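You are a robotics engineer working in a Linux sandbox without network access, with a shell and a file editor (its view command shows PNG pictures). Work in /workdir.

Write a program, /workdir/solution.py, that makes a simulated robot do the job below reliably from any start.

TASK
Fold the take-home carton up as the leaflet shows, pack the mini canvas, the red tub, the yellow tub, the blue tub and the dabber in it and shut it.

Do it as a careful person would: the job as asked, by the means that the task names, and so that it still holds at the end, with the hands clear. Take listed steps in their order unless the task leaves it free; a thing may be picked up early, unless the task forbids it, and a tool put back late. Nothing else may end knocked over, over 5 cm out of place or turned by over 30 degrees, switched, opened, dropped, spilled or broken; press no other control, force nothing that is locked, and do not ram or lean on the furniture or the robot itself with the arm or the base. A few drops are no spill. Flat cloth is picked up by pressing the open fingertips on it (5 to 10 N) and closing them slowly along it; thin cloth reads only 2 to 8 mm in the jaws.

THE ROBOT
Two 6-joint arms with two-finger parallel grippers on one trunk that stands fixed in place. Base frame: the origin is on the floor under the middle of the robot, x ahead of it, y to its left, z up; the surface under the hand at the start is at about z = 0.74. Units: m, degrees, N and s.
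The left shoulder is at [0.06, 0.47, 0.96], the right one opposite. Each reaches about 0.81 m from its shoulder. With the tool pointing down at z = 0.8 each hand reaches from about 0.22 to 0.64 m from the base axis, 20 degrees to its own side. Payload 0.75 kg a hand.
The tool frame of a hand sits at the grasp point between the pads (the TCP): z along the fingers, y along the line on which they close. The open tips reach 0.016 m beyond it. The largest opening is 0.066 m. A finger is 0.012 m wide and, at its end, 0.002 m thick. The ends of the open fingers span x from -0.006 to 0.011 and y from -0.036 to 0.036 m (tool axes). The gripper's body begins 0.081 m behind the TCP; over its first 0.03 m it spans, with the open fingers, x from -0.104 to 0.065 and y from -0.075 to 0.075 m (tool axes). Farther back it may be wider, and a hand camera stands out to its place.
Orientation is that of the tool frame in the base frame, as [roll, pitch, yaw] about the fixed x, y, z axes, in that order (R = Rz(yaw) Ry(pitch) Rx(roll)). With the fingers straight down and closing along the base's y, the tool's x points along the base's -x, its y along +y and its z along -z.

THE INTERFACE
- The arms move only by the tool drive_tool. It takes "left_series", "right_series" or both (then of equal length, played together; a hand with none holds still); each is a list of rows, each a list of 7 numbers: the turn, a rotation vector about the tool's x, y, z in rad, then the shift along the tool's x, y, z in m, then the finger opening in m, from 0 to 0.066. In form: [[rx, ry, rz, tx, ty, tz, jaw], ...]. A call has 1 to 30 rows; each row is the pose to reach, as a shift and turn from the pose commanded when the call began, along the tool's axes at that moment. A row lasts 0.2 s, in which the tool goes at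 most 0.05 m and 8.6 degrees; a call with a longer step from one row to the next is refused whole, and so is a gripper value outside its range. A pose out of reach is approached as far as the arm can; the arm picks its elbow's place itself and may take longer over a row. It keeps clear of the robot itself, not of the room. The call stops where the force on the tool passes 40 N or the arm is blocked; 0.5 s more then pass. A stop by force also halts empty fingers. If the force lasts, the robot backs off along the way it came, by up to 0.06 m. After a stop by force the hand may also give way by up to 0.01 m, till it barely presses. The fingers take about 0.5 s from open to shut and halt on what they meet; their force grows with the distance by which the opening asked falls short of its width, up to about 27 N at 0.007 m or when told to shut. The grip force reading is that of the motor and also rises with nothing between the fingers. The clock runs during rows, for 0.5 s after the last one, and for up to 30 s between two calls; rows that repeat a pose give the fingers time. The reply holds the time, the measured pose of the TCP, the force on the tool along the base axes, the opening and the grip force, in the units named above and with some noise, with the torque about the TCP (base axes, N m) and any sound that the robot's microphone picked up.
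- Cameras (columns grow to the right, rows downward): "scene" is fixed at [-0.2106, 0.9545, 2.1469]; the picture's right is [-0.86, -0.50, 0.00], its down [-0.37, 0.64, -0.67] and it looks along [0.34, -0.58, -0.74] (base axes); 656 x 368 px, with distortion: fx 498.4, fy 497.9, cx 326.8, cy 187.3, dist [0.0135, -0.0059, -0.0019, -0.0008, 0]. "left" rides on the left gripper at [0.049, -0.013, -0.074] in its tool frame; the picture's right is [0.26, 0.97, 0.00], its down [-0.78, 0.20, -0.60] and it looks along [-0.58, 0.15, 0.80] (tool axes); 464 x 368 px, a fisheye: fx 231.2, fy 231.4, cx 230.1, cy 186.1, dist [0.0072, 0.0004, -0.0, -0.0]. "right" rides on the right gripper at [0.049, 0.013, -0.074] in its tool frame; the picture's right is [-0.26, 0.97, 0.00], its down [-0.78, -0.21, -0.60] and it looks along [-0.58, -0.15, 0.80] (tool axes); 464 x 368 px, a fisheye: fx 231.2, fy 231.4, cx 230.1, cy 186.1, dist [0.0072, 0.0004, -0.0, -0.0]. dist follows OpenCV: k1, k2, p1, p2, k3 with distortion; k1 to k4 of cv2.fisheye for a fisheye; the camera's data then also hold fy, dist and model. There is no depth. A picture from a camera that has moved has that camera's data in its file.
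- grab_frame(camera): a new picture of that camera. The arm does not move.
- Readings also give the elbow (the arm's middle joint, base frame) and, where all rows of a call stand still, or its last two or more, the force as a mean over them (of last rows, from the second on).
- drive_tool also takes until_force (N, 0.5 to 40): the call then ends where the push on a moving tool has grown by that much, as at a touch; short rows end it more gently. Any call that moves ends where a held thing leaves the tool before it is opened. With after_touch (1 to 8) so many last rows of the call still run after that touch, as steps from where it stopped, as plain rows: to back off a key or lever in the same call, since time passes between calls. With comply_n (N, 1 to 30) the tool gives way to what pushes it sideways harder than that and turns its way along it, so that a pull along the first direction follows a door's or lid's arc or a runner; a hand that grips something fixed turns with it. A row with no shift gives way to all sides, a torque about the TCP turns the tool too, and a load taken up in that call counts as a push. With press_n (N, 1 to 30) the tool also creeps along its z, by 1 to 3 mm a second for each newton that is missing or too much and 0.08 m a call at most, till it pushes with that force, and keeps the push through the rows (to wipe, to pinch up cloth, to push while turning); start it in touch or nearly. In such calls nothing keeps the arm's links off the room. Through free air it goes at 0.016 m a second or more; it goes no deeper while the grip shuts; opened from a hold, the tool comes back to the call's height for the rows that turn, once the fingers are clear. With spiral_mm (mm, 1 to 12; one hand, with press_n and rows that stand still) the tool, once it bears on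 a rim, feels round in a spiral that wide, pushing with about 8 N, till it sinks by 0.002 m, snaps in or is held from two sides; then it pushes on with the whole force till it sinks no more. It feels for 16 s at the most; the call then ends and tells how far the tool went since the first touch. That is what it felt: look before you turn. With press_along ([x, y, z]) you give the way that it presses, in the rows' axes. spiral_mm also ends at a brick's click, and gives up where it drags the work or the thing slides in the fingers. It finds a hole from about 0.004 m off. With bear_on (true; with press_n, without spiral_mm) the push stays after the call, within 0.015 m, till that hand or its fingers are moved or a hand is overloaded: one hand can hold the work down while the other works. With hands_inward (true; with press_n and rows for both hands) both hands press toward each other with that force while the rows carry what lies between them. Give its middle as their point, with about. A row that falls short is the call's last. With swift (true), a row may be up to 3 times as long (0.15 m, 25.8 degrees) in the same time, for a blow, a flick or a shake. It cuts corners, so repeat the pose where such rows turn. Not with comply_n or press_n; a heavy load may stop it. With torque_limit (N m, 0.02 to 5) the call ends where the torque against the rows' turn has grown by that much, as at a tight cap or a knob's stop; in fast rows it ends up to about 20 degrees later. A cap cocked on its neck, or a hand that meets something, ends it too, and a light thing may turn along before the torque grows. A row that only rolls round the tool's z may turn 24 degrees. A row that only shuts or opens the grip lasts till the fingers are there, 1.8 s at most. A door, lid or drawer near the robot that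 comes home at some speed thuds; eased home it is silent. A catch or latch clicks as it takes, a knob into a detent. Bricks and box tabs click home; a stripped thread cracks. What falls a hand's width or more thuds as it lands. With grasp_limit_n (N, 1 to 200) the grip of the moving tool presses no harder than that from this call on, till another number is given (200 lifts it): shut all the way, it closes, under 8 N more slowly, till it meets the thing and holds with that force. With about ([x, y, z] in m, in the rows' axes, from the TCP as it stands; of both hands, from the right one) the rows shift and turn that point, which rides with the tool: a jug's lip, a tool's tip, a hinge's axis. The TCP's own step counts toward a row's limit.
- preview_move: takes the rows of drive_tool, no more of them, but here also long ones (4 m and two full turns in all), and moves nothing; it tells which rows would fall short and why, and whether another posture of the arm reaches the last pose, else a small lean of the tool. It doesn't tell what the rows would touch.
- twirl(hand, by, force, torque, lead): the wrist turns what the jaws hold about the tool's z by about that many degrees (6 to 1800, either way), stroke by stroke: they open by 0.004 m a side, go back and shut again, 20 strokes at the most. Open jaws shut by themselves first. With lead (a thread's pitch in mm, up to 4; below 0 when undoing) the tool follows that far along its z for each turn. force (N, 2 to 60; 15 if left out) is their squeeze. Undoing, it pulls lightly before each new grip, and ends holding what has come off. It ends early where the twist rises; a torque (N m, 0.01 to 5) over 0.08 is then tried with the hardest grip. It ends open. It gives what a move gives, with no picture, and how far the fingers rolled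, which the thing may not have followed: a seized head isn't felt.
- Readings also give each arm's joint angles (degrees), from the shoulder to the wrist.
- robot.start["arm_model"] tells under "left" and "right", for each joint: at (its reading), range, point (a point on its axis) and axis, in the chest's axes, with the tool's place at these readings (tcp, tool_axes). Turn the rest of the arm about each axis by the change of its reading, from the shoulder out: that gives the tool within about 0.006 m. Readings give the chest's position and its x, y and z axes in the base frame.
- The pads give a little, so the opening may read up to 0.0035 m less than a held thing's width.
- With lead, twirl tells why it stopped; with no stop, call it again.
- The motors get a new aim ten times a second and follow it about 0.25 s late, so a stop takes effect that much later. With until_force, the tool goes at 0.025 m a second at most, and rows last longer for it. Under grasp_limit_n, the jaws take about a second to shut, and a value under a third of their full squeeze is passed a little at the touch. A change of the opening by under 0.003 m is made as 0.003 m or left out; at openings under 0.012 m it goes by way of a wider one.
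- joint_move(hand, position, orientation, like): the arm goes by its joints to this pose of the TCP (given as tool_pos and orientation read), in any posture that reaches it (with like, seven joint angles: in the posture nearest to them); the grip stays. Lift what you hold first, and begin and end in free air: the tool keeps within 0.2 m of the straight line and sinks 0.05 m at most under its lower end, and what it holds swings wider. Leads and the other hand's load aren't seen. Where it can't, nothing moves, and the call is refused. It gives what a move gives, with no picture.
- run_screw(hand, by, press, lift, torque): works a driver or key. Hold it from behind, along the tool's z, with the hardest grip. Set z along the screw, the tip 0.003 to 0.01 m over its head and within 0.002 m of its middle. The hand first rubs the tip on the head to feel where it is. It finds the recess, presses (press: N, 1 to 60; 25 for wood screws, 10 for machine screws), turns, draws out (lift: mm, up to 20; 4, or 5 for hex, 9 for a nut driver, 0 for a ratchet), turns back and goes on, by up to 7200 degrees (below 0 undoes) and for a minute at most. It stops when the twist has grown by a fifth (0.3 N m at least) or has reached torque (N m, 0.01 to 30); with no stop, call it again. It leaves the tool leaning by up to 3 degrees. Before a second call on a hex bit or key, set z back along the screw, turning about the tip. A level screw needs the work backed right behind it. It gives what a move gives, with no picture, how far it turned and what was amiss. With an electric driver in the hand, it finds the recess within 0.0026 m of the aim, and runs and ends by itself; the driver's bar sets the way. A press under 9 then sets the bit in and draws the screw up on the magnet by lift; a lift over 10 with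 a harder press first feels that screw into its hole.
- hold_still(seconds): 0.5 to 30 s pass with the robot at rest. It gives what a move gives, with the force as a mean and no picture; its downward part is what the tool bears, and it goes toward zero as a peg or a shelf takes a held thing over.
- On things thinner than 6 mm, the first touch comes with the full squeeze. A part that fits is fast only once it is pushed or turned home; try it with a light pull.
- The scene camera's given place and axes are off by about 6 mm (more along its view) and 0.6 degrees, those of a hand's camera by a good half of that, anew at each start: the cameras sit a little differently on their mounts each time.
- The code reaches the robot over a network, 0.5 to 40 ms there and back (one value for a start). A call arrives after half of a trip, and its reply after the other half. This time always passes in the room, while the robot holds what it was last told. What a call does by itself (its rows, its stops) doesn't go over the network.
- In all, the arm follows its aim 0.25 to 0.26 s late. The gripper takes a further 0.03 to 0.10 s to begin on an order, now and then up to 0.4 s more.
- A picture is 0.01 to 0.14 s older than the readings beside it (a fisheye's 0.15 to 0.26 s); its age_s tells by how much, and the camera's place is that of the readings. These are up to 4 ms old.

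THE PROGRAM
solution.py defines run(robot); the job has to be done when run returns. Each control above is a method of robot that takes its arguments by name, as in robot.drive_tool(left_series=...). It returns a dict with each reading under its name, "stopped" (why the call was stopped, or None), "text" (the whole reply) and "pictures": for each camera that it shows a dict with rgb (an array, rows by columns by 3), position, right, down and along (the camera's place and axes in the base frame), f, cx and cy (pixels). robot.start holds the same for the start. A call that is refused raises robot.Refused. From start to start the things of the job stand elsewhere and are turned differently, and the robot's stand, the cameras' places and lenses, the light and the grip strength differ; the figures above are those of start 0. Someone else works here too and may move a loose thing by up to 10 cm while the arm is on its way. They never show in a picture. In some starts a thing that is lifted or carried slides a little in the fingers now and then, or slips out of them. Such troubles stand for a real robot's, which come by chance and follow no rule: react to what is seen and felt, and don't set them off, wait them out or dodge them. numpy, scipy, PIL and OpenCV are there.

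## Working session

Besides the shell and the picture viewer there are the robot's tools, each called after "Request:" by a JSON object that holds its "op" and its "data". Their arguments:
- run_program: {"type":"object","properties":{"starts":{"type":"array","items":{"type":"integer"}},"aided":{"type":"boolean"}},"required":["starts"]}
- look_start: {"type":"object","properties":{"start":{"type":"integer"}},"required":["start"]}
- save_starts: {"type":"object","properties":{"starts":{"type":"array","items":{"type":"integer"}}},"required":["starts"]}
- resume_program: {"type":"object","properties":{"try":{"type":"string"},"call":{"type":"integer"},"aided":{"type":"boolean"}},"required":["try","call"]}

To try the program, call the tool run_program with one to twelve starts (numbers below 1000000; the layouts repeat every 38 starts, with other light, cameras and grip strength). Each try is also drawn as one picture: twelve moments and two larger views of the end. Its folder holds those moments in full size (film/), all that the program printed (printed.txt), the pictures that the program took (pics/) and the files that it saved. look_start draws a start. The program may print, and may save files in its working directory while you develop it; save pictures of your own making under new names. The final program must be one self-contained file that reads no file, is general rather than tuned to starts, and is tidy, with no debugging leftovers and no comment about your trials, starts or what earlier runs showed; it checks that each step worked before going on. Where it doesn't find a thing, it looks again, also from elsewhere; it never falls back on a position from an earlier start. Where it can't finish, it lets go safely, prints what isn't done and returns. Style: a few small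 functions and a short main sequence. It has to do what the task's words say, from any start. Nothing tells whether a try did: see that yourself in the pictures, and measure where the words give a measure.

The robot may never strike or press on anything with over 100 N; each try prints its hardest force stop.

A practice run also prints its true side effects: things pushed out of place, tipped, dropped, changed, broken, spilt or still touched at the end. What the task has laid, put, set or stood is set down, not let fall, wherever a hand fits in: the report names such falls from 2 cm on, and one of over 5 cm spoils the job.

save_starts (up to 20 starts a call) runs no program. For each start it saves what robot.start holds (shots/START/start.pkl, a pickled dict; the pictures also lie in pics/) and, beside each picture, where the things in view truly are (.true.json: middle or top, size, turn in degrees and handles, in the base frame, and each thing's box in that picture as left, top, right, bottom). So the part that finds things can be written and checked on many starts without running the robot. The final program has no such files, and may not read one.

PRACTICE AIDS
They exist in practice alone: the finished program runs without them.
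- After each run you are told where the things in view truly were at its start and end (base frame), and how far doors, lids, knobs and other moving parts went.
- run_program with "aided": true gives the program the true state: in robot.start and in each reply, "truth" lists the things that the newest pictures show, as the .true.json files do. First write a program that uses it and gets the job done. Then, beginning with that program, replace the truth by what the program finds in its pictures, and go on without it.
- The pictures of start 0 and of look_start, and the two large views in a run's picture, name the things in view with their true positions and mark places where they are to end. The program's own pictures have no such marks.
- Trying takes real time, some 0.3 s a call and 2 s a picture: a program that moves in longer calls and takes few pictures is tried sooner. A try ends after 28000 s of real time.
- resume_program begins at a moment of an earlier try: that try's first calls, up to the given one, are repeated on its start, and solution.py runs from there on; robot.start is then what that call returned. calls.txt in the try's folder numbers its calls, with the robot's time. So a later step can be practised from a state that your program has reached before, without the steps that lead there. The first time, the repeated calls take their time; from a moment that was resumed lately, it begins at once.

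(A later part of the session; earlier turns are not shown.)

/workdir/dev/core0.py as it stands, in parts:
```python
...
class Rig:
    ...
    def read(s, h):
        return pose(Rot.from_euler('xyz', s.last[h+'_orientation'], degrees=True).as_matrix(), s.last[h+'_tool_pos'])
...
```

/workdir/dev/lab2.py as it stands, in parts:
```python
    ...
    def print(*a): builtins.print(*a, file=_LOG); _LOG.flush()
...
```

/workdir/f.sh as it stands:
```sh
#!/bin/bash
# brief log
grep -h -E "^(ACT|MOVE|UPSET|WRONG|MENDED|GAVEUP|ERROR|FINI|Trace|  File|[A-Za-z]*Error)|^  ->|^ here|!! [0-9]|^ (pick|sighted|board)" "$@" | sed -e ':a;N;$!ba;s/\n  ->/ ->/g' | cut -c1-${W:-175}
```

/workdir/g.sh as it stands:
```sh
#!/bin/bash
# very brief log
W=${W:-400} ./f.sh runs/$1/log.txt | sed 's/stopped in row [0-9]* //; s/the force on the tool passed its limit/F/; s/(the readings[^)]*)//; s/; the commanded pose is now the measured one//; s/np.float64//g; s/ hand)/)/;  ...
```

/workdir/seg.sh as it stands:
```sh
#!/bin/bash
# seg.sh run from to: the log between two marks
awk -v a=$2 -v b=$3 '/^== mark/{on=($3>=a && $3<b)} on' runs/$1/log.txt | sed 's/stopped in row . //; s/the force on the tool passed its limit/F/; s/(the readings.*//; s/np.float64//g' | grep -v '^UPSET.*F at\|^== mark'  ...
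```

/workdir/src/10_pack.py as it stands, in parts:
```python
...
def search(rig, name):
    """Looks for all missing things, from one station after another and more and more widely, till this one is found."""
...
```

```bash
cd /workdir && for s in 13 14 16 9 10; do echo "=== $s"; C=110 ./g.sh 041_start$s; done
```

```text
=== 13
 here -18.1
MOVE slide [0.39 -0.11] 5 -> 18 t=16 [ .385 -.103] 6
sideR sf 4.7 -> 39 t=36 [.386 -.109] 6
sideR sf 6.5 -> 59 t=57 [.387 -.114] 5
sideR sf 3.7 -> 79 t=79 [.383 -0.12 ] 3 sideR=20(20)
sideR scoop 2.7 -> 100 t=104 [.386 -.123] 3 sideR=51(51)
sideR lay 10.6 -> 118 t=128 [.385 -.122] 3 sideR=77(79) bearR=-14(-1)
sideL sf 3.1 -> 138 t=152 [.387 -.124] 3 sideL=19(22) bearR=-1(-1)
sideL scoop 4.7 -> 158 t=173 [.388 -.124] 3 inner=4(nan) sideL=53(54)
sideL lay 6.4 -> 174 t=195 [.378 -.131] -1 sideL=78(81) fearL=-10(-4) bearL=-13(-4)
fearR fe 5.8 -> 192 t=219 [.375 -.135] -2 sideL=83(81) fearL=-6(nan) bearL=-13(-4) fearR=76(75)
 here -3.1
MOVE carry [.385 -0.11 ] 6 -> 202 t=236 [ .387 -0.11 ] 5 bearL=-13(-4)
fearL fe 4.5 -> 220 t=260 [.388 -.114] 5 fearL=75(75) bearL=-5(-4)
bearR fe 2.6
MENDED sideL 81 31 80.5 -> 237 t=283 [.382 -.114] 5 sideL=31(nan) bearR=94(95)
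 here 1.4
sideL scoop 1.4
WRONG 240 {'sideL': -50} -> 256 t=315 [.384 -.116] 5 flap=4(nan) sideL=84(82)
 here -1.2
MOVE carry [.425 -0.11 ] 6 -> 266 t=336 [ .422 -.107] 7
bearL fe 5.2 -> 283 t=358 [.425 -.107] 6 sideL=78(79) bearL=96(97)
front scoop 7.1 -> 304 t=382 [.424 -.106] 6 front=48(47)
front crease_lip 4.0 -> 318 t=405 [.421 -.108] 6 front=14(15) top=61(56) inner=-5(1)
front roll_front 10.3
UPSET 329 (right): F at 42 N -> 336 t=424 [.433 -.105] 9 front=18(13) top=41(38) inner=-13(-2)
front crease_lip 10.0 -> 350 t=447 [.432 -.099] 7 top=55(59) inner=3(1)
front roll_front 9.1
 !! 359 (right): the arm was blocked; 
UPSET 359 (right): the arm was blocked -> 366 t=468 [.445 -0.1 ] 9 front=13(12) top=35(26) inner=-10(-1)
front crease_lip 13.3 -> 380 t=491 [.445 -.098] 10 top=52(56) inner=2(1)
front roll_front 10.5
UPSET 389 (right): the arm was blocked -> 396 t=510 [.457 -.098] 12 top=34(27) inner=-8(-1)
front roll_front 8.9 -> 435 t=558 [.464 -.106] 13 top=10(19) inner=7(-2)
front scoop 6.6 -> 455 t=581 [.469 -.112] 13 front=33(27) top=15(31) inner=10(1)
front roll_front 6.9
UPSET 479 (right): F at 45 N -> 486 t=619 [.475 -.115] 14 front=52(nan) top=22(34) inner=16(6)
front roll_front 3.4
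WRONG 514 {'front': -27, 'inner': -55}
 !! 520 heard: click, click -> 525 t=671 [.478 -0.12 ] 13 front=91(90) top=87(80) inner=92(98) sideL=90(nan) f
 here -5.6
MOVE carry [.365 -0.17 ] -10 -> 535 t=692 [ .363 -.172] -10 top=89(80) inner=89(98)
wingL sf 5.3 -> 557 t=713 [.369 -.166] -11
wingL sf 3.2 -> 577 t=735 [0.37 -0.16] -12
 here 1.0
wingL sf 1.0 -> 597 t=763 [.369 -.153] -10 flap=0(0)
wingL sf 1.8 -> 617 t=785 [.376 -.146] -12
 here -0.3
MOVE carry [.385 -0.19 ] 0 -> 627 t=804 [ .386 -.188] 0 top=90(80) inner=90(98)
wingL sf 4.3 -> 647 t=824 [.385 -.184] -1 wingL=5(0)
wingL scoop 4.0 -> 665 t=843 [.384 -.178] -2 wingL=1(0)
wingL sf 3.3 -> 684 t=863 [.386 -.173] -4
wingL sf 1.7 -> 705 t=883 [.389 -0.17 ] -5
 here 0.6
MOVE carry [.385 -0.19 ] 0 -> 715 t=900 [ .387 -0.19 ] 0 top=90(80) inner=90(98)
wingL sf 4.2 -> 736 t=920 [0.39 -.185] -1
wingL sf 3.2 -> 756 t=942 [.393 -.181] -1
wingL sf 2.0 -> 777 t=962 [.393 -.177] -3
 here 1.1
MOVE carry [.365 -0.17 ] -10 -> 787 t=977 [ .369 -0.17 ] -11 top=90(81) inner=90(98)
wingL sf 3.8 -> 807 t=997 [.374 -.164] -12
wingL sf 2.6
UPSET 823 (left): F at 40 N -> 830 t=1018 [.381 -.157] -11 top=89(81) inner=89(98) wingL=6(0)
wingL scoop 4.2
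UPSET 839 (left): F at 40 N -> 846 t=1038 [.383 -.152] -12 top=90(81) inner=89(98)
 here -0.1
MOVE carry [.385 -0.17 ] -10 -> 856 t=1057 [ .384 -.166] -11 top=90(81) inner=90(98)
 here -0.1
MOVE carry [.385 -0.19 ] 0 -> 866 t=1076 [ .388 -.192] 1 top=90(81) inner=90(98)
wingL scoop 3.3 -> 886 t=1099 [.392 -.192] -1 wingL=1(0)
=== 14
sideR sf 6.3 -> 24 t=23 [.343 -.105] 6
sideR sf 7.8 -> 46 t=46 [.342 -.112] 4
sideR sf 5.1 -> 67 t=71 [.341 -.121] 2
 here -2.7
MOVE slide [0.39 -0.11] 5 -> 79 t=88 [ .389 -.111] 5 sideR=5(4)
sideR scoop 3.5 -> 100 t=113 [.388 -.114] 5 sideR=51(50)
sideR lay 11.6 -> 117 t=137 [0.39 -.116] 3 sideR=79(79) bearR=-13(-1)
sideL sf 4.1 -> 137 t=159 [.389 -.119] 5 bearR=-2(-1)
sideL sf 3.6 -> 156 t=182 [.394 -.125] 5
sideL sf 4.2 -> 177 t=203 [.395 -.127] 5 sideL=20(20)
sideL scoop 3.8 -> 196 t=226 [.396 -.126] 5 sideL=50(51)
sideL lay 8.4 -> 214 t=249 [.396 -0.13 ] 4 sideL=82(83) fearL=-9(-9) bearL=-9(-9)
fearR fe 6.7 -> 232 t=272 [.396 -.131] 4 fearR=75(74)
fearL fe 5.3 -> 250 t=297 [.395 -.135] 4 sideL=75(76) fearL=77(76)
 here -2.8
MOVE carry [.385 -0.07 ] 6 -> 260 t=316 [ .387 -.069] 6
bearR fe 6.9
UPSET 264 (right): F at 40 N -> 271 t=331 [.391 -.067] 6
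bearR fe 6.8
MENDED sideL 78 39 75.8 -> 288 t=354 [.387 -.068] 6 sideL=39(nan) bearR=97(96)
sideL lay 6.8
WRONG 291 {'sideL': -41}
UPSET 297 (right): F at 41 N -> 304 t=375 [.415 -.062] 10 sideL=79(83)
 here -3.8
MOVE carry [.385 -0.05 ] -4 -> 314 t=417 [ .383 -.055] -4
 here -0.4
bearL fe -0.4 -> 333 t=470 [.383 -.057] -4 fearL=69(67) bearL=98(98)
front sf 13.5
UPSET 337 (left): F at 40 N -> 344 t=486 [.382 -.056] -4
front sf 13.8 -> 363 t=506 [.385 -.062] -4 front=9(9)
front scoop 13.4 -> 381 t=526 [.387 -.065] -4 front=44(47) sideR=74(74)
front crease_lip 4.8 -> 395 t=551 [.386 -.063] -4 front=15(14) top=56(58) fearL=76(76)
front roll_front 10.3
UPSET 399 (left): F at 40 N -> 406 t=565 [.389 -.064] -4 sideL=75(76)
front roll_front 10.6
UPSET 413 (right): F at 47 N 
WRONG 420 {'top': 28} -> 420 t=583 [.401 -.062] -3 top=26(26) flap=5(nan)
front crease_lip 10.4
UPSET 426 (right): F at 40 N -> 433 t=596 [.403 -0.06 ] -3 front=22(22) top=25(31) inner=5(-1)
front crease_lip 10.3 -> 447 t=619 [.401 -0.06 ] -3 front=14(13) top=58(62)
front roll_front 7.3
UPSET 464 UNEXP -> 471 t=650 [.412 -0.06 ] -2 front=42(42) top=52(53)
front roll_front 6.6
 !! 497 heard: click, click
WRONG 498 {'inner': -26} -> 509 t=696 [.421 -.061] -3 front=88(90) top=88(82) inner=95(97) sideL=90(89) fearL=
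 here -43.9
MOVE carry [.385 -0.19 ] 0 -> 519 t=724 [ .389 -.189] 2 top=89(82) inner=89(97) flap=1(nan) fearR=90(nan)
wingL sf 4.3 -> 541 t=746 [.392 -.185] 0
wingL sf 3.1 -> 561 t=766 [.398 -.182] -2
 here 0.2
wingL sf 0.2 -> 581 t=792 [.403 -.173] -2
wingL sf 1.9 -> 602 t=814 [.398 -.169] 0
wingL sf 1.8 -> 623 t=834 [.402 -.162] -1
 here 1.1
MOVE carry [.385 -0.15 ] -20 -> 633 t=858 [ .384 -.151] -20 top=89(82) inner=90(97)
wingL sf 3.6
UPSET 649 (left): F at 40 N -> 656 t=881 [.391 -.144] -19 top=90(82) inner=90(97)
wingL sf 1.9 -> 678 t=905 [.396 -.138] -21
 here -1.5
MOVE carry [.385 -0.19 ] 0 -> 688 t=926 [ .383 -.192] 0 top=90(82) inner=90(97)
wingL sf 5.4 -> 710 t=948 [.384 -.188] -1
wingL sf 4.8 -> 730 t=969 [.387 -.183] -2
wingL sf 3.4 -> 750 t=991 [.391 -.179] -4
wingL sf 1.5 -> 770 t=1014 [.397 -.176] -6
 here 0.1
MOVE carry [.365 -0.17 ] -10 -> 780 t=1031 [ .368 -.172] -10 top=90(82) inner=90(97)
wingL sf 4.2 -> 799 t=1051 [.371 -.165] -11
wingL sf 3.3 -> 818 t=1070 [.377 -.162] -12
wingL sf 1.7
UPSET 834 (left): F at 42 N -> 841 t=1092 [.381 -.158] -12 top=90(82) inner=90(97) wingL=6(0)
=== 16
 here -78.0
MOVE slide [.384 -0.13 ] 15 -> 18 t=19 [ .381 -.128] 15
sideR sf 5.5 -> 40 t=42 [.385 -.131] 15 sideR=13(14)
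sideR scoop 5.7 -> 59 t=65 [.387 -.133] 15 sideR=51(51)
sideR lay 10.8 -> 78 t=90 [.389 -.135] 14 sideR=78(78) bearR=-12(-1)
sideL sf 2.5 -> 98 t=114 [0.39 -.139] 15 sideL=23(22) bearR=-3(-1)
sideL scoop 2.9 -> 117 t=137 [.393 -0.14 ] 15 sideL=49(50)
sideL lay 11.8 -> 133 t=160 [.386 -.146] 11 sideL=78(83) fearL=-8(-10) bearL=-13(-10)
fearR fe 6.3 -> 150 t=182 [.381 -.149] 11 fearR=75(75)
 here -10.9
MOVE carry [.424 -0.11 ] 26 -> 159 t=204 [ .424 -0.11 ] 26 sideL=82(82)
fearL fe 4.9 -> 178 t=229 [0.43 -.115] 26 sideL=75(77) fearL=75(75)
bearR fe 8.0 -> 195 t=252 [0.43 -.116] 27 bearR=96(96)
 here -6.6
bearL fe -6.6 -> 213 t=302 [.429 -.115] 26 sideL=80(81) bearL=95(96)
front sf 7.3 -> 234 t=325 [.429 -.117] 26 front=12(12)
front scoop 8.1 -> 254 t=349 [0.43 -0.12] 26 front=48(48) sideR=73(73)
front crease_lip 3.9 -> 267 t=371 [0.43 -.118] 24 front=17(16) top=52(55)
front roll_front 10.2
 !! 279 (right): the arm was blocked; 
UPSET 279 (right): the arm was blocked -> 286 t=392 [.433 -0.12 ] 25 top=34(nan) inner=-7(-1)
front crease_lip 11.5 -> 299 t=415 [.432 -0.12 ] 24 top=63(58) inner=-7(1)
front roll_front 9.5
UPSET 308 (right): the arm was blocked -> 315 t=436 [.436 -.127] 24 top=40(nan) inner=-14(-0)
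front crease_lip 13.0 -> 329 t=460 [.434 -.126] 23 top=55(62) inner=4(1)
front roll_front 10.4
UPSET 338 (right): the arm was blocked -> 345 t=480 [.437 -.131] 24 top=36(nan) inner=-6(nan)
front roll_front 9.2
UPSET 359 UNEXP -> 366 t=507 [.446 -.143] 25 top=25(nan)
front scoop 3.3 -> 384 t=530 [.451 -.148] 25 front=34(30) inner=-1(1)
front roll_front 4.7
UPSET 396 (right): the arm was blocked -> 403 t=554 [.457 -.157] 24
front roll_front 1.6
UPSET 419 (right): F at 56 N 
WRONG 426 {'top': 36, 'inner': 97} -> 426 t=585 [.459 -.164] 24 front=90(nan) top=56(56) fearL=92(92) sideR=78
front roll_front 4.6
WRONG 429 {'front': 76, 'top': -37}
UPSET 440 UNEXP -> 447 t=614 [.472 -.161] 25 front=15(nan) top=94(nan) inner=-6(nan)
front roll_front 3.6
WRONG 450 {'top': 69}
UPSET 461 UNEXP
WRONG 468 {'top': 106} -> 468 t=640 [.476 -.164] 26 front=53(nan) top=-67(-67) inner=5(nan)
 here -33.2
MOVE carry [.364 -0.1 ] 30 -> 478 t=668 [ .363 -.099] 30 top=-72(-67) inner=-4(-7)
front lay 4.0 -> 494 t=690 [.372 -.103] 30 front=33(32) top=-62(-52) inner=5(-3) fearL=86(74) sideR=72(69)
front scoop 10.9 -> 512 t=712 [.374 -.102] 31 front=34(41) top=-67(-66) inner=3(-6) fearL=83(75)
front sf 11.8
UPSET 521 UNEXP -> 528 t=733 [.379 -0.1 ] 33 top=-65(-51)
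front scoop 9.0 -> 546 t=756 [0.38 -0.11] 32 front=32(40) inner=5(-6) fearL=74(79)
front sf 10.8
UPSET 555 UNEXP -> 562 t=774 [.377 -.108] 33 top=-64(-50) fearL=78(79)
front scoop 9.5 -> 580 t=797 [0.38 -.112] 33 front=33(40) inner=5(-6)
GAVEUP the front wall failed time after time
=== 9
 here -96.2
MOVE slide [0.39 -0.11] 5 -> 18 t=18 [ .397 -.109] 5
sideR sf 3.3 -> 39 t=42 [.396 -.116] 5
sideR sf 5.8 -> 58 t=63 [.394 -0.12 ] 3 sideR=16(16)
sideR scoop 3.3 -> 77 t=86 [.396 -.124] 3 sideR=51(50)
sideR lay 11.1 -> 96 t=112 [.398 -.128] 3 sideR=77(78) bearR=-13(-1)
 here 0.8
MOVE carry [0.39 -0.11] 15 -> 106 t=129 [ 0.39 -.105] 15 bearR=-12(-1)
sideL sf 4.6 -> 126 t=151 [0.39 -.108] 15 bearR=-10(-1)
sideL sf 4.0 -> 145 t=173 [.393 -.108] 15 bearR=-10(-1)
sideL sf 3.7 -> 167 t=198 [.393 -0.11 ] 15 sideL=19(20) bearR=-3(-1)
sideL scoop 5.3 -> 186 t=220 [.393 -.109] 15 inner=4(nan) sideL=50(51)
sideL lay 11.9 -> 204 t=244 [.392 -0.11 ] 14 sideL=82(82) fearL=-9(-8) bearL=-13(-8)
fearR fe 8.7 -> 221 t=266 [.396 -.114] 15 fearR=76(76)
fearL fe 9.0 -> 239 t=289 [.394 -.116] 14 sideL=78(78) fearL=76(76) bearL=-8(-8)
bearR fe 7.0 -> 258 t=313 [.388 -.115] 14 sideR=72(76) bearR=96(97)
 here -10.3
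MOVE carry [.405 -0.05 ] -4 -> 267 t=356 [ .407 -0.05 ] -4
bearL fe 6.4 -> 287 t=380 [.408 -.051] -5 bearL=98(97)
front sf 12.1 -> 307 t=401 [.411 -.051] -5 sideR=77(76)
front sf 12.0 -> 326 t=424 [.411 -.052] -5 front=14(14)
front scoop 13.6 -> 345 t=446 [.412 -.054] -5 front=49(48)
front crease_lip 3.5 -> 359 t=473 [.413 -.052] -5 front=13(14) top=65(57) inner=-7(1)
front roll_front 10.5
 !! 396 heard: click, click -> 409 t=531 [.421 -.049] -3 front=80(89) top=92(94) inner=92(85) sideL=89(90) fea
 here -55.5
MOVE carry [.365 -0.17 ] -10 -> 419 t=554 [ .362 -.172] -11 front=90(89)
wingL sf 5.9 -> 438 t=574 [.362 -0.17 ] -11
wingL sf 4.2 -> 458 t=596 [.364 -.166] -11
wingL sf 3.4 -> 479 t=618 [.364 -.164] -11 wingL=18(15)
wingL scoop 4.5 -> 499 t=642 [.366 -.161] -12 wingL=49(49)
wingL lay 8.1 -> 516 t=666 [.367 -.161] -11 wingL=100(100)
 here -29.0
MOVE carry [.385 -0.15 ] 0 -> 526 t=680 [ .388 -.151] 0
wingR sf 5.9
WRONG 534 {'wingL': -40}
WRONG 547 {'wingL': 39} -> 547 t=702 [.373 -.154] 1 wingR=7(7)
wingR scoop 6.6 -> 567 t=726 [.372 -.148] 0 wingR=50(48)
wingR lay 9.6 -> 586 t=750 [.376 -.148] 1 wingR=102(100)
flap sf 9.5 -> 606 t=772 [.377 -.144] 1 flap=25(24)
flap scoop 6.2 -> 626 t=794 [0.38 -.142] 0 flap=52(54)
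flap lay 9.0 -> 643 t=817 [.379 -.141] 0 flap=66(66)
 here -25.2
MOVE carry [.385 -.085] 0 -> 652 t=831 [ .389 -.087] -1
back lift_lid 9.5 -> 669 t=851 [.396 -.086] 0 back=9(nan) flap=61(63)
back raise_back 9.6 -> 686 t=878 [.404 -.086] 0 back=33(nan) flap=67(63)
back raise_back 10.6 -> 704 t=904 [.405 -.087] 1 sideR=92(90)
mini canvas search 4
 sighted mini canvas 0.01 [.4075 .4325 .746 ] 132 true [.543, -.386, .754] -89.0
 sighted mini canvas 0.57 [0.55 -.3875 .746 ] -90 true [.543, -.386, .754] -89.0
 sighted red tub 0.45 [.3525 .425 .746 ] 0 true [.356, .432, .756] -88.0
 sighted red tub -0.05 [.2575 -.4725 0.74 ] 0 true [.356, .432, .756] -88.0
 sighted yellow tub 0.44 [.425 .4275 .746 ] 0 true [.428, .434, .756] -48.0
 sighted yellow tub 0.01 [0.53 -.4025 .746 ] 0 true [.428, .434, .756] -48.0
 sighted blue tub 0.57 [.4975 .4325 .746 ] 0 true [0.5, .437, .756] -8.0
 sighted blue tub -0.05 [.2575 -.4725 0.74 ] 0 true [0.5, .437, .756] -8.0
 sighted dabber 0.14 [.7025 0.65 0.74 ] -174 true [.427, -.383, .754] 1.0
 sighted dabber 0.52 [.4375 -.385 .746 ] 0 true [.427, -.383, .754] 1.0 -> 707 t=908 [ .405 -.087] 1
mini canvas pick 14.5
 pick mini canvas right lean 0 take 13.6 put 14.5
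 sighted mini canvas 0.71 [.548 -.3875 .746 ] -90 true [.543, -.386, .754] -89.0
 sighted mini canvas 0.66 [.548 -.3865 .746 ] -90 true [.543, -.386, .754] -89.0 -> 716 t=921 [ .405 -.087] 1
mini canvas place 4
 sighted mini canvas 0.71 [.3731 -.1203 .7428] 0 true [0.37, -0.12, .751] 1.0 -> 725 t=930 [ .404 -.087] 0
red tub pick 6.9
 pick red tub left lean -27 take 11.3 put 9.6
 sighted red tub 0.56 [.3525 .429 .746 ] 0 true [.356, .432, .756] -88.0
 sighted red tub 0.58 [.3535 .429 .746 ] 0 true [.356, .432, .756] -88.0 -> 734 t=941 [ .404 -.087] 0
red tub place 4
 sighted red tub 0.54 [.3959 -.0797 .7428] 0 true [.392, -.075, .753] 143.0 -> 743 t=951 [ .404 -.086] 0
yellow tub pick 9.2
 pick yellow tub left lean -15 take 12.2 put 10.7
 sighted yellow tub 0.41 [.433 .4335 .746 ] 0 true [.428, .434, .756] -48.0
 sighted yellow tub 0.52 [.433 .4335 .746 ] 0 true [.428, .434, .756] -48.0 -> 752 t=963 [ .404 -.086] 0
yellow tub place 4
 sighted yellow tub 0.49 [.3575 -.0354 .7428] 0 true [.353, -.034, .753] 4.0 -> 761 t=973 [ .405 -.086] 1
blue tub pick 7.8
 pick blue tub left lean -27 take 13.8 put 10.5
 sighted blue tub 0.55 [.5055 .4365 .746 ] 0 true [0.5, .437, .756] -8.0
 sighted blue tub 0.58 [.5035 .4375 .746 ] 0 true [0.5, .437, .756] -8.0 -> 770 t=984 [ .405 -.086] 1
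blue tub place 4
 sighted blue tub 0.53 [.4196 -.0304 .7428] 0 true [.416, -.029, .753] -36.0 -> 779 t=994 [ .402 -.085] 1
dabber pick 13.7
 pick dabber right lean 0 take 14.7 put 13.7
 sighted dabber 0.66 [.4335 -.385 .746 ] 0 true [.428, -.383, .754] 1.0
 sighted dabber 0.69 [.4355 -.386 .746 ] 0 true [.428, -.383, .754] 1.0 -> 788 t=1006 [ .402 -.085] 1
dabber place 4
 sighted dabber 0.70 [.4541 -.1094 .7428] 90 true [0.45, -.111, .751] 91.0 -> 797 t=1015 [ .403 -.085] 1
lid shut 14.3 -> 827 t=1052 [.395 -.086] 3 back=90(88) lid=89(94) flap=90(85) bearL=90(89) wingL=90(nan) bearR
FINISHED
=== 10
 here -2.4
MOVE slide [0.39 -0.11] 5 -> 18 t=16 [ 0.39 -.109] 5
sideR sf 4.6 -> 39 t=38 [.387 -.116] 4
sideR sf 8.3 -> 59 t=60 [.388 -.118] 4 sideR=19(20)
sideR scoop 3.6 -> 79 t=84 [0.39 -.121] 4 sideR=53(52)
sideR lay 11.2 -> 96 t=109 [.395 -.122] 3 sideR=78(78) bearR=-13(-1)
sideL sf 3.9 -> 115 t=132 [.394 -.125] 4 sideL=20(22) bearR=-1(-1)
sideL scoop 4.1 -> 135 t=153 [.394 -.126] 4 sideL=52(53)
sideL lay 9.1 -> 152 t=175 [.393 -.128] 3 sideL=82(82) fearL=-9(-7) bearL=-13(-7)
fearR fe 6.2 -> 170 t=196 [.393 -.129] 3 fearR=75(75)
fearL fe 6.1 -> 186 t=222 [.393 -.128] 3 sideL=77(77) fearL=77(77) bearL=-8(-7)
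 here -2.3
MOVE carry [.385 -0.07 ] 6 -> 196 t=237 [ .384 -0.07 ] 6
bearR fe 7.1
MENDED sideL 78 36 77.4 -> 214 t=258 [.384 -0.07 ] 6 sideL=36(nan) bearR=96(96)
sideL scoop 2.2
WRONG 217 {'sideL': -42} -> 234 t=284 [.386 -.073] 6 sideL=83(82)
 here -2.8
MOVE carry [.405 -0.09 ] -4 -> 244 t=319 [ .408 -.091] -4
bearL fe 6.5 -> 260 t=340 [.408 -.092] -6 bearL=96(95)
front sf 10.3 -> 280 t=363 [.406 -.091] -6 front=5(6)
front scoop 13.0 -> 299 t=385 [.405 -.091] -6 front=48(47) sideR=74(74)
front crease_lip 3.8 -> 312 t=410 [.404 -.089] -7 front=13(13) top=65(60) inner=-6(1) sideL=78(77)
front roll_front 10.3
 !! 348 heard: click, click -> 360 t=466 [.421 -.082] -6 front=84(89) top=88(91) inner=94(88) sideL=90(89) fea
 here -24.5
MOVE carry [.365 -0.17 ] -10 -> 370 t=489 [ .368 -.172] -11 front=90(89) inner=89(88)
wingL sf 4.7 -> 390 t=508 [.367 -0.17 ] -11 wingL=13(12)
wingL scoop 5.3 -> 410 t=532 [.366 -.168] -11 wingL=49(49)
wingL lay 7.6 -> 428 t=557 [.366 -.168] -11 wingL=98(100)
 here -34.2
MOVE carry [.385 -0.15 ] 0 -> 438 t=571 [ .389 -0.15 ] 0
wingR sf 5.8
WRONG 445 {'wingL': -36}
WRONG 458 {'wingL': 40} -> 458 t=592 [0.38 -.152] 2
wingR sf 3.8 -> 478 t=612 [0.38 -.146] 3 wingR=15(15)
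wingR scoop 6.9 -> 499 t=635 [0.38 -.141] 2 wingR=52(50)
wingR lay 9.6 -> 518 t=659 [.384 -0.14 ] 3 wingR=102(100)
flap sf 9.6 -> 538 t=681 [.385 -.138] 3 flap=22(20)
flap scoop 6.2 -> 558 t=703 [.385 -.136] 3 flap=50(52)
flap lay 9.0 -> 575 t=726 [.385 -.131] 2 flap=67(68)
 here -23.0
MOVE carry [.385 -.085] 0 -> 585 t=740 [ .387 -.087] -1 sideL=94(92)
back lift_lid 9.3
UPSET 589 (right): F at 40 N -> 596 t=752 [0.39 -.085] 0
back lift_lid 10.2 -> 615 t=773 [.402 -.081] 1 back=6(nan)
back raise_back 7.6 -> 634 t=799 [.402 -.075] 1 back=36(nan) sideL=88(91)
back raise_back 10.6 -> 651 t=825 [.393 -.072] -1 flap=72(67)
mini canvas search 4
 sighted mini canvas -0.01 [.5875 .365 .746 ] -48 true [.592, -.386, .754] -63.0
 sighted mini canvas 0.57 [0.59 -.385 .746] -66 true [.592, -.386, .754] -63.0
 sighted red tub 0.60 [.4825 0.37 .746 ] 0 true [.482, .366, .756] -94.0
 sighted red tub -0.05 [.365 -.4275 0.74 ] 0 true [.482, .366, .756] -94.0
 sighted yellow tub 0.56 [.555 .365 .746] 0 true [.553, .362, .756] -54.0
 sighted yellow tub 0.03 [.5875 -.4075 .746 ] 0 true [.553, .362, .756] -54.0
 sighted blue tub 0.61 [.625 0.36 .746] 0 true [.625, .357, .756] -14.0
 sighted blue tub -0.05 [.365 -.4275 0.74 ] 0 true [.625, .357, .756] -14.0
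 sighted dabber 0.13 [0.27 .235 0.74 ] 126 true [.488, -.434, .754] 27.0
 sighted dabber 0.51 [.4875 -0.43 .746 ] 24 true [.488, -.434, .754] 27.0 -> 654 t=831 [ .393 -.072] -1
mini canvas pick 14.3
 pick mini canvas right lean 0 take 13.9 put 14.3
 sighted mini canvas 0.68 [0.59 -.381 .746] -66 true [.592, -.386, .754] -63.0
 sighted mini canvas 0.65 [.592 -.383 .746] -66 true [.592, -.386, .754] -63.0 -> 663 t=845 [ .393 -.072] -1
mini canvas place 4
 sighted mini canvas 0.69 [.3604 -.1128 .7428] 0 true [.362, -.121, .751] -2.0 -> 672 t=853 [ .393 -.072] -1
red tub pick 7.2
 pick red tub left lean -27 take 12.2 put 9.9
 sighted red tub 0.54 [.4805 .372 .746 ] 0 true [.482, .366, .756] -94.0
 sighted red tub 0.58 [.4815 .371 .746 ] 0 true [.482, .366, .756] -94.0 -> 681 t=864 [ .393 -.072] -1
red tub place 4
 sighted red tub 0.54 [.3884 -.062 .7428] 0 true [.388, -.065, .753] -43.0 -> 690 t=875 [ .394 -.073] -1
yellow tub pick 10.0
 pick yellow tub left lean 0 take 14.7 put 10.0
 sighted yellow tub 0.56 [.547 .365 .746] 0 true [.553, .362, .756] -54.0
 sighted yellow tub 0.56 [0.55 .364 .746] 0 true [.553, .362, .756] -54.0 -> 699 t=886 [ .394 -.073] -1
yellow tub place 4
 sighted yellow tub 0.52 [.349 -.0217 .7428] 0 true [.346, -.028, .753] -103.0 -> 708 t=895 [ .394 -.078] -1
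blue tub pick 8.4
 pick blue tub left lean -15 take 14.9 put 9.9
 sighted blue tub 0.55 [.623 .364 .746] 0 true [.625, .357, .756] -14.0
 sighted blue tub 0.58 [.623 .363 .746] 0 true [.625, .357, .756] -14.0 -> 717 t=907 [ .394 -.078] -1
blue tub place 4
 sighted blue tub 0.55 [.4148 -.0266 .7428] 0 true [.412, -0.03, .753] -65.0 -> 726 t=916 [ .392 -.077] -1
dabber pick 13.8
 pick dabber right lean 0 take 14.3 put 13.8
 sighted dabber 0.66 [.4955 -.424 .746 ] 24 true [.492, -.432, .754] 27.0
 sighted dabber 0.66 [.4985 -.425 .746 ] 30 true [.492, -.432, .754] 27.0 -> 735 t=928 [ .392 -.077] -1
dabber place 4
 sighted dabber 0.64 [.4403 -.1096 .7428] 84 true [.441, -0.12, .751] 89.0 -> 744 t=936 [ .391 -.078] -1
lid shut 14.2 -> 774 t=972 [.387 -.076] 3 back=90(88) lid=90(94) flap=92(85) sideL=92(nan) bearL=96(90) bearR=
FINISHED
```

```bash
cd /workdir && cat dev/lab2.py | head -150; grep -n '== mark' runs/041_start0/log.txt | head -20
```

```text
# ================================================================ development harness
import builtins, pickle, traceback
np.set_printoptions(suppress=True, linewidth=200)
SIM = globals().get('SIM'); OPT = globals().get('OPT', {})
if not SIM:
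    _LOG = open('log.txt', 'w')
    def print(*a): builtins.print(*a, file=_LOG); _LOG.flush()
NICE = {'left side':'sideL','right side':'sideR','left front ear':'fearL','right front ear':'fearR','left back ear':'bearL','right back ear':'bearR','front wall':'front','wall top':'top','inner wall':'inner','back wall':'back','lid':'lid','lid flap':'flap','left lid wing':'wingL','right lid wing':'wingR'}
VIEW = dict(az=-100, el=15, width=.45)
def _bel(b): return {k: v for k, v in b.__dict__.items() if k not in ('debug', 'views')}
def _revive(cls, d): o = cls.__new__(cls); o.__dict__.update(d); return o
class Counted:
    def __init__(s, robot, n=0): s._r = robot; s.n = n; s.start = robot.start; s.Refused = robot.Refused; s.rig = None; s.states = {}; s.clock = 0
    def __getattr__(s, name):
        def call(**kw):
            s.n += 1; r = getattr(s._r, name)(**kw); s.clock = r.get('clock', s.clock)
            if s.rig: s.rig.note(r)
            if name == 'grab_frame' and s.rig: s.rig.seen.update(s.rig.fresh)
            return r
        return call
class Lab(Rig):
    def __init__(s, robot):
        s.truth = {}; s.fresh = set(); s.seen = set(); s.said = {}; s.moan = None; s.step = 0; s.last_fit = ''; super().__init__(robot); s.note(robot.start); robot.rig = s
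    def note(s, r):
        if r.get('truth'): s.fresh = set()
        for t in r.get('truth') or []:
            n = t['name'].replace('take-home ', '').replace('carton ', ''); n = NICE.get(n, n); s.truth[n] = t; s.fresh.add(n)
    def take(s, r):
        super().take(r)
        extra = [l for l in r['text'].split('\n') if l and not l.startswith(('left_', 'right_', 'clock', 'chest', 'stops so far', 'left joints', 'right joints'))]
        if extra or r['stopped']:
            m = ' '.join(extra or [r['stopped']]).replace(', approached as far as the arm can', '').replace('(the readings are from after the stop)', '').replace('the commanded pose is now the measured one', '')[:170]; key = ''.join(c for c in m if c.isalpha())
            if key != s.moan: print('   !!', s.robot.n, m)
            s.moan = key
        if SIM and SIM.hits: print('   !! hits', s.robot.n, SIM.hits); SIM.hits = {}
    def views(s, hands):
        s.seen = set(); return super().views(hands)
    def keep(s, views, beliefs, tag):
        if SIM: return OPT.get('looks') and SIM.frames.extend(cv2.resize(v.rgb, OPT['view']['size']) for v in views)
        pics = [dict(cam=v.hand, jpg=cv2.imencode('.png', v.rgb)[1], read=v.read, q=v.q, gap=s.arm[v.hand].gap, camera=v.camera.__dict__) for v in views]
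        pickle.dump(dict(n=s.robot.n, tag=tag, doing=s.doing, pics=pics, beliefs=[_bel(b) for b in beliefs], truth={n: s.truth[n] for n in s.seen}), open('log.pkl', 'ab'))
    def really(s, name, view):
        s.keep([view], [s.belief], name); t = s.truth.get(name) if name in s.seen else None
        return f"true {t['centre']} {t['yaw']}" if t else ''
    def errors(s, b):
        out = {n: b.angles()[n] - s.truth[n]['now'] for n in HINGES if n in s.seen}
        if 'carton' in s.seen:
            t = s.truth['carton']; C = b.carton(); out.update(mm=1000 * norm(C[:2, 3] - t['centre'][:2]), yaw=yaw_of(C) - t['yaw'])
        return out
    def told(s, views, beliefs, best):
        s.keep(views, beliefs, 'look'); e = s.errors(best)
        print(f" see {s.robot.n} {''.join(v.hand[0] for v in views)} {best.share:.2f} {best.fits}", ' '.join(f'{n}{v:+.0f}' for n, v in e.items() if abs(v) > (3.5 if n != 'mm' else 7)))
        if best.share > .5:
            wrong = {n: s.truth[n]['now'] for n in HINGES if abs(e.get(n, 0)) > 20}
            if wrong or e.get('mm', 0) > 25: print('WRONG', s.robot.n, {n: round(v) for n, v in e.items() if abs(v) > 20})
            if wrong and OPT.get('mend'): best.__dict__.update({k: v for k, v in best.guessing(wrong, 3).__dict__.items() if k in 'xP'})
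    def report(s):
        a = s.belief.angles(); C = s.belief.carton(); was = s.__dict__.setdefault('reported', {}); out = []
        for n in HINGES:
            t = s.truth.get(n, {}).get('now', np.nan) if n in s.seen else np.nan
            if abs(a[n] - was.get(n, 0)) > 4 or abs(a[n] - t) > 6: out.append(f'{n}={a[n]:.0f}({t:.0f})'); was[n] = a[n]
        print(f'  -> {s.robot.n} t={s.robot.clock:.0f}', C[:2, 3].round(3), round(yaw_of(C)), *out)
    def state(s, tag, *hands, view=None, both=0):
        if not OPT.get('log', 1): return
        C = s.belief.carton(); out = f' #{s.robot.n} {tag}'
        for h in hands:
            a = s.arm[h]
            if h != hands[0] and not both: out += f' | hold {norm(a.force):.0f}'; continue
            out += f" | {h[0]} {(apply(inv(C) @ s.tool(h), TIP) * 1000).round(0)} e{(C[:3, :3].T @ (a.read - a.goal)[:3, 3] * 1000).round(0)} F{(C[:3, :3].T @ a.force).round(0)} gap {a.gap * 1000:.1f}/{a.grip:.0f}"
        new = {n: s.truth[n]['now'] for n in HINGES if n in s.fresh and abs(s.truth[n]['now'] - s.said.get(n, 0)) > 1.6}; s.said.update(new)
        t = s.truth.get('carton'); out += ' | ' + ' '.join(f'{n}={v:.0f}' for n, v in new.items()) + (f" | {t['centre']} {t['yaw']} {t['tilt']}" if t else '')
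        print(out.replace('. ', ' ').replace('.]', ']').replace('  ', ' ').replace('[ ', '['))
        if SIM and OPT.get('touch'): print('      ', SIM.touch())
        if SIM and OPT.get('view'): SIM.view(**{**VIEW, **OPT['view']}, tag=tag)
def mark(g, step):
    late = not isinstance(step, str) and g.robot.clock > OPT.get('until', 1e9)
    if not isinstance(step, str): g.step = [any(x is step for x in st) for st in STAGES].index(True); step = step.name
    if OPT.get('upto') == step or late: raise KeyboardInterrupt
    print(f'== mark {g.robot.n} {step}')
    d = {k: v for k, v in g.__dict__.items() if k not in ('robot', 'arm', 'belief', 'camera', 'bars')}
    d['done'] = [(x.what, x.name) for x, v in g.bars.items() if v == x.keep]
    d.update(arm={h: dict(a.__dict__, load=a.load and tuple(a.load)) for h, a in g.arm.items()}, camera={h: c.__dict__ for h, c in g.camera.items()}, belief=_bel(g.belief))
    if SIM: return pickle.dump((SIM.state(), pickle.dumps(d)), open(f"/workdir/scratch/marks/{OPT.get('id', 'a')}{g.robot.n}.pkl", 'wb'))
    g.robot.states[g.robot.n] = pickle.dumps(d); pickle.dump(g.robot.states, open('states.pkl', 'wb'))
def _rig(r):
    st = globals().get('RESUME')
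    if not st: return Lab(r)
    d = pickle.loads(st[1]); g = _revive(Lab, d); g.arm = {h: _revive(Arm, dict(a, load=a['load'] and Load(*a['load']))) for h, a in d['arm'].items()}
    g.camera = {h: _revive(Camera, c) for h, c in d['camera'].items()}; g.belief = _revive(Belief, dict(d['belief'], views=None)); g.robot = r; r.rig = g; r.n = st[0]
    g.bars = {x: x.keep for st in STAGES for x in st if (x.what, x.name) in d.get('done', [])}
    return g
def run(robot):
    g = _rig(Counted(robot))
    try:
        if 'main' in globals(): main(g)
        else:
            if not globals().get('RESUME'):
                if SIM and OPT.get('first'):
                    g.step = [any(x.name == OPT['first'] for x in st) for st in STAGES].index(True); setup(g)
                    g.bars = {x: -99 for x in itertools.takewhile(lambda x: x.name != OPT['first'], STAGES[g.step])}
                else: survey(g)
            for k, stage in list(enumerate(STAGES))[g.step:]:
                if k: g.locked = TRAY
                if k == 3 and OPT.get('nopack'): continue
                work_through(g, [x for x in stage if g.bars.get(x) != -99]); print('DONE', k, round(g.robot.clock))
            print('FINISHED')
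    except KeyboardInterrupt: mark(g, 'end'); return g
    except (GaveUp, Upset) as why: print('GAVEUP', why)
    except Exception: print('ERROR', traceback.format_exc())
    mark(g, 'end'); stand_back(g)
    if not SIM: g.robot.grab_frame(camera='scene')
    return g
def setup(g):
    t = g.truth['carton']; g.belief = g.belief.placed(on_table(*t['centre'][:2], t['yaw']), .003, 1).guessing({n: g.truth[n]['now'] for n in HINGES}, 2); g.near_edge = SIM.P['edge']
    g.boards = [on_table(x, y, yaw + 90) for x, y, yaw in SIM.P['boards'] or []]
    views = views_from(g, STATIONS[1])
    for hand, camera in g.camera.items(): camera.tint = table_tint([view for view in views if view.hand == hand])
    g.adopt(views, [g.belief])
4:== mark 6 sideR
11:== mark 18 sideR
22:== mark 40 sideR
32:== mark 59 sideR
42:== mark 79 sideR
52:== mark 99 sideR
62:== mark 120 sideR
72:== mark 139 sideR
82:== mark 158 sideR
92:== mark 177 sideR
102:== mark 196 sideR
112:== mark 216 sideR
121:== mark 234 sideR
133:== mark 252 sideR
145:== mark 270 sideR
155:== mark 286 sideL
162:== mark 296 sideL
172:== mark 315 sideL
184:== mark 334 sideL
194:== mark 351 fearR
```

```bash
cd /workdir && W=220 ./seg.sh 041_start0 40 100
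```

```text
ACT sideR start_flap 4.3
 stances sideR r along -15 lean 8 tilt -7 side 1 score 4.3; sideR l along -15 lean -42 tilt 0 side -1 score 8.4;
 see 43 rl 0.91 0.89x142 0.91x319 mm+9
 see 46 r 0.88 0.88x148 mm+9
 see 49 r 0.91 0.91x127 mm+9
 #53 edge | r [109 -11  6] e[0 -2 2] F[7 -4 14] gap 63.7/5 | hold 27 | | [0.388, -0.126, 0.741] 7.0 0
 #54 up | r [59 6 12] e[-35 15 -25] F[12 7 -4] gap 62.0/0 | hold 23 | | [0.374, -0.134, 0.741] 5.0 0
 see 59 lr 0.90 0.88x255 0.90x425 mm+11
  -> 59 t=63 [ 0.389 -0.135] 6
ACT sideR start_flap 8.2
 stances sideR r along -15 lean 0 tilt -7 side 1 score 10.4; sideR l along 0 lean -42 tilt 0 side -1 score 8.2;
 see 62 rl 0.88 0.88x145 0.88x325 mm+11
 see 66 r 0.83 0.83x154 mm+11
 see 69 r 0.90 0.90x129 mm+11
 #73 edge | r [111 -21  5] e[2 -6 2] F[12 -1 14] gap 63.8/5 | hold 28 | | [0.384, -0.141, 0.741] 6.0 0
 #74 up | r [59 -2 11] e[-35 12 -26] F[11 7 -2] gap 62.0/0 | hold 28 | | [0.372, -0.146, 0.741] 3.0 0
 see 79 lr 0.85 0.87x230 0.85x397 mm+12
  -> 79 t=84 [ 0.392 -0.148] 4
ACT sideR start_flap 5.0
 stances sideR r along -15 lean 0 tilt -7 side -1 score 9.8; sideR l along 0 lean -30 tilt 15 side -1 score 5.0;
 see 82 rl 0.93 0.94x138 0.93x315 mm+10
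 see 86 r 0.93 0.93x137 mm+11
 see 89 r 0.93 0.93x122 mm+11
 #93 edge | r [111 -20  4] e[3 -6 1] F[3 -5 13] gap 63.8/5 | hold 26 | | [0.384, -0.153, 0.741] 3.0 0
 #94 up | r [62 -5 14] e[-32  9 -23] F[13 9 -4] gap 62.0/0 | hold 28 | | [0.376, -0.156, 0.741] 1.0 0
 see 99 lr 0.92 0.88x232 0.92x374 mm+13
  -> 99 t=107 [ 0.381 -0.157] 0
ACT sideR start_flap 2.8
 stances sideR r along -15 lean 0 tilt -7 side -1 score 14.8; sideR l along -15 lean -42 tilt 15 side 1 score 2.8;
 see 102 rl 0.93 0.93x135 0.93x312 mm+11
 see 107 r 0.94 0.94x135 mm+12
 see 110 r 0.93 0.93x121 mm+12
 #114 edge | r [106 -13  7] e[-3 2 4] F[17 5 17] gap 63.4/3 | hold 32 | | [0.374, -0.163, 0.741] 1.0 0
 #115 up | r [61 -10 15] e[-33  4 -22] F[11 7 -4] gap 62.0/0 | hold 31 | | [0.374, -0.163, 0.741] 1.0 0
 see 120 lr 0.93 0.89x192 0.93x348 mm+12
  -> 120 t=130 [ 0.378 -0.163] 0
```

```bash
cd /workdir && cat > scratch/sf.py <<'E'
import re,sys,glob
for f in sorted(sum((glob.glob(f'/workdir/runs/{r}_start*/log.txt') for r in sys.argv[1].split(',')),[]), key=lambda f:int(re.search(r'start(\d+)',f)[1])):
    t=open(f).read()
    for blk in t.split('== mark')[1:]:
        m=re.search(r'ACT (\w+) start_flap',blk)
        if not m or (len(sys.argv)>2 and m[1] not in sys.argv[2]): continue
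        st=re.search(r'stances \w+ \w along \S+ lean (\S+) tilt \S+ side (\S+) .*?; \w+ \w along (\S+) lean (\S+) tilt (\S+) side (\S+)',blk)
        e=re.search(r'edge \| \w (\[.*?\]) e(\[.*?\]) F(\[.*?\]) gap (\S+) \| hold (\d+) \|(.*?)\| \[(.*?)\] (\S+)',blk)
        u=re.search(r' up \| \w (\[.*?\]) e(\[.*?\]) F(\[.*?\]) gap (\S+) \| hold (\d+) \|(.*?)\| \[(.*?)\] (\S+)',blk)
        r=re.search(r'-> .*?'+m[1]+r'=(\S+)',blk)
        if not(e and u): continue
        d=[round(1000*(float(a)-float(b))) for a,b in zip(u[7].split(',')[:2],e[7].split(',')[:2])]
        z=lambda s:re.sub(r' +',',',s.strip('[] '))
        print(re.search(r'start(\d+)',f)[1],m[1],'w',st[1],st[2],'h',st[4],st[5],'|',z(e[1]),'e',z(e[2]),'F',z(e[3]),e[4],'h'+e[5],'| e',z(u[2]),u[4],u[6].strip(),d,'=>',r[1] if r else '-')
E
python3 scratch/sf.py 041 sideR
```

```text
0 sideR w 8 1 h -42 0 | 109,-11,6 e 0,-2,2 F 7,-4,14 63.7/5 h27 | e -35,15,-25 62.0/0  [-14, -8] => -
0 sideR w 0 1 h -42 0 | 111,-21,5 e 2,-6,2 F 12,-1,14 63.8/5 h28 | e -35,12,-26 62.0/0  [-12, -5] => -
0 sideR w 0 -1 h -30 15 | 111,-20,4 e 3,-6,1 F 3,-5,13 63.8/5 h26 | e -32,9,-23 62.0/0  [-8, -3] => -
0 sideR w 0 -1 h -42 15 | 106,-13,7 e -3,2,4 F 17,5,17 63.4/3 h32 | e -33,4,-22 62.0/0  [0, 0] => -
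0 sideR w 8 -1 h -42 15 | 109,-10,5 e 1,0,1 F 20,3,13 63.8/5 h32 | e -40,8,-25 62.2/0  [-10, -4] => -
0 sideR w -8 -1 h -30 30 | 111,-25,5 e 3,-5,1 F 9,-3,12 63.7/4 h30 | e -29,5,-17 62.0/0  [-4, -3] => -
0 sideR w 0 -1 h -42 15 | 108,-13,7 e -1,1,4 F 13,2,15 64.3/6 h33 | e -32,0,-19 62.0/0  [1, -1] => -
0 sideR w 0 -1 h -42 15 | 108,-14,5 e -1,0,2 F 13,-1,11 64.9/8 h32 | e -40,5,-20 62.2/0  [-11, -4] => -
0 sideR w 0 -1 h -42 15 | 111,-17,4 e 2,-2,1 F 14,0,11 63.8/5 h30 | e 2,-9,-3 64.6/6 sideR=38 [-4, -3] => 11(11)
1 sideR w 8 1 h -30 15 | 108,-8,5 e -1,2,1 F 7,-1,7 64.0/4 h30 | e -31,19,-16 61.8/0  [-4, -2] => -
1 sideR w 0 1 h -30 15 | 108,-16,4 e -1,-0,1 F 6,-2,8 64.0/5 h26 | e -33,19,-16 61.8/0  [-4, -3] => -
1 sideR w 0 -1 h -30 15 | 107,-14,5 e -1,1,2 F 4,-2,14 64.0/5 h26 | e -37,13,-24 62.1/0  [-11, -4] => -
1 sideR w 0 1 h -42 15 | 108,-20,4 e -0,-5,1 F 16,3,11 64.3/6 h33 | e -43,6,-25 62.1/0  [-10, -5] => -
1 sideR w -8 1 h -42 15 | 112,-26,5 e 3,-5,0 F 7,-4,13 64.0/5 h31 | e -34,5,-19 62.1/0  [-5, -2] => -
1 sideR w 0 1 h -42 15 | 109,-16,4 e 0,-1,1 F 12,0,14 64.3/6 h28 | e -41,3,-20 62.1/0  [-9, -3] => -
1 sideR w 0 1 h -42 15 | 108,-16,4 e -1,-2,1 F 10,-2,11 64.6/7 h37 | e -2,-12,-9 65.0/7 sideR=28 [-9, -3] => 6(7)
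2 sideR w 0 1 h -30 15 | 108,-10,4 e -1,5,0 F 14,3,6 63.5/6 h28 | e -30,18,-14 61.5/0  [-3, -1] => -
2 sideR w 8 1 h -30 15 | 108,-9,5 e -1,1,1 F 7,-2,5 63.5/6 h27 | e -33,18,-11 61.5/0 sideR=11 [-4, -2] => 9(9)
3 sideR w 8 1 h -42 15 | 109,-11,5 e -0,-0,0 F 16,3,8 63.2/4 h32 | e -35,17,-15 62.1/0 sideR=5 [-1, -1] => 5(5)
3 sideR w 16 1 h -30 30 | 107,-12,5 e -2,-2,0 F 10,-1,7 63.8/5 h31 | e -5,-2,0 63.5/5 sideR=50 [-1, 0] => 21(22)
5 sideR w 8 1 h -30 15 | 108,-7,5 e -1,3,1 F 14,5,5 63.9/6 h32 | e -41,14,-14 62.1/0  [-3, -1] => -
5 sideR w 0 1 h -30 15 | 108,-16,4 e -1,-1,1 F 7,-4,9 63.4/4 h33 | e -43,17,-16 62.1/0 sideR=7 [-1, -1] => 7(7)
7 sideR w 16 1 h -30 0 | 108,-11,6 e -1,-0,1 F 12,2,4 63.8/6 h32 | e -43,12,-13 61.9/0  [-1, -1] => -
7 sideR w 8 1 h -42 0 | 108,-9,5 e -1,1,1 F 10,-2,5 63.8/6 h30 | e -47,15,-15 61.9/0 sideR=3 [0, -1] => -
8 sideR w 16 1 h -30 0 | 107,-9,5 e -2,2,1 F 20,8,5 63.8/6 h30 | e -44,15,-17 62.0/0  [-3, -1] => -
8 sideR w 8 1 h -15 30 | 108,-11,5 e -1,-1,0 F 9,-3,10 63.5/4 h33 | e -48,15,-16 62.0/0 sideR=4 [-4, -3] => 4(4)
9 sideR w 8 1 h -30 15 | 108,-10,6 e -1,-0,1 F 5,-3,7 63.7/5 h33 | e -31,19,-15 61.8/0 sideR=2 [-2, -1] => -
9 sideR w 0 1 h -30 15 | 108,-17,4 e -1,-2,1 F 5,-3,8 63.4/5 h26 | e -3,-7,-5 63.7/5 sideR=39 [-4, -2] => 16(16)
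10 sideR w 8 1 h -30 15 | 108,-8,5 e -1,2,1 F 9,-1,8 63.5/5 h26 | e -31,19,-15 62.0/0 sideR=2 [-5, -2] => -
10 sideR w 0 1 h -30 15 | 108,-18,4 e -1,-3,1 F 6,-5,10 63.4/4 h32 | e -3,-3,0 63.6/5 sideR=47 [0, 0] => 19(20)
13 sideR w 8 1 h -30 15 | 108,-10,5 e -1,1,0 F 10,0,6 64.0/5 h29 | e -32,18,-16 62.1/0  [0, 0] => -
13 sideR w 0 1 h -30 15 | 108,-15,4 e -1,-0,-0 F 17,5,9 64.1/5 h32 | e -32,19,-17 62.1/0  [-2, -2] => -
13 sideR w 16 1 h -42 0 | 108,-11,6 e -2,-1,1 F 16,0,5 65.3/8 h35 | e -7,-5,-4 63.7/5 sideR=47 [-5, -3] => 20(20)
14 sideR w 0 1 h -30 15 | 109,-16,5 e 0,-0,2 F 6,-3,8 63.2/4 h25 | e -29,13,-14 61.9/0  [-4, -2] => -
14 sideR w 0 1 h -30 15 | 108,-14,4 e -0,1,1 F 15,3,7 63.6/6 h30 | e -35,15,-15 61.9/0  [-4, -2] => -
14 sideR w 8 1 h -30 0 | 108,-10,5 e -1,1,1 F 9,-3,5 64.3/7 h30 | e -40,15,-16 61.9/0 sideR=4 [-5, -3] => -
16 sideR w 0 1 h -30 15 | 112,-19,5 e 3,-4,1 F 16,2,10 63.6/4 h31 | e -1,-5,-2 64.4/6 sideR=39 [-1, -1] => 13(14)
```

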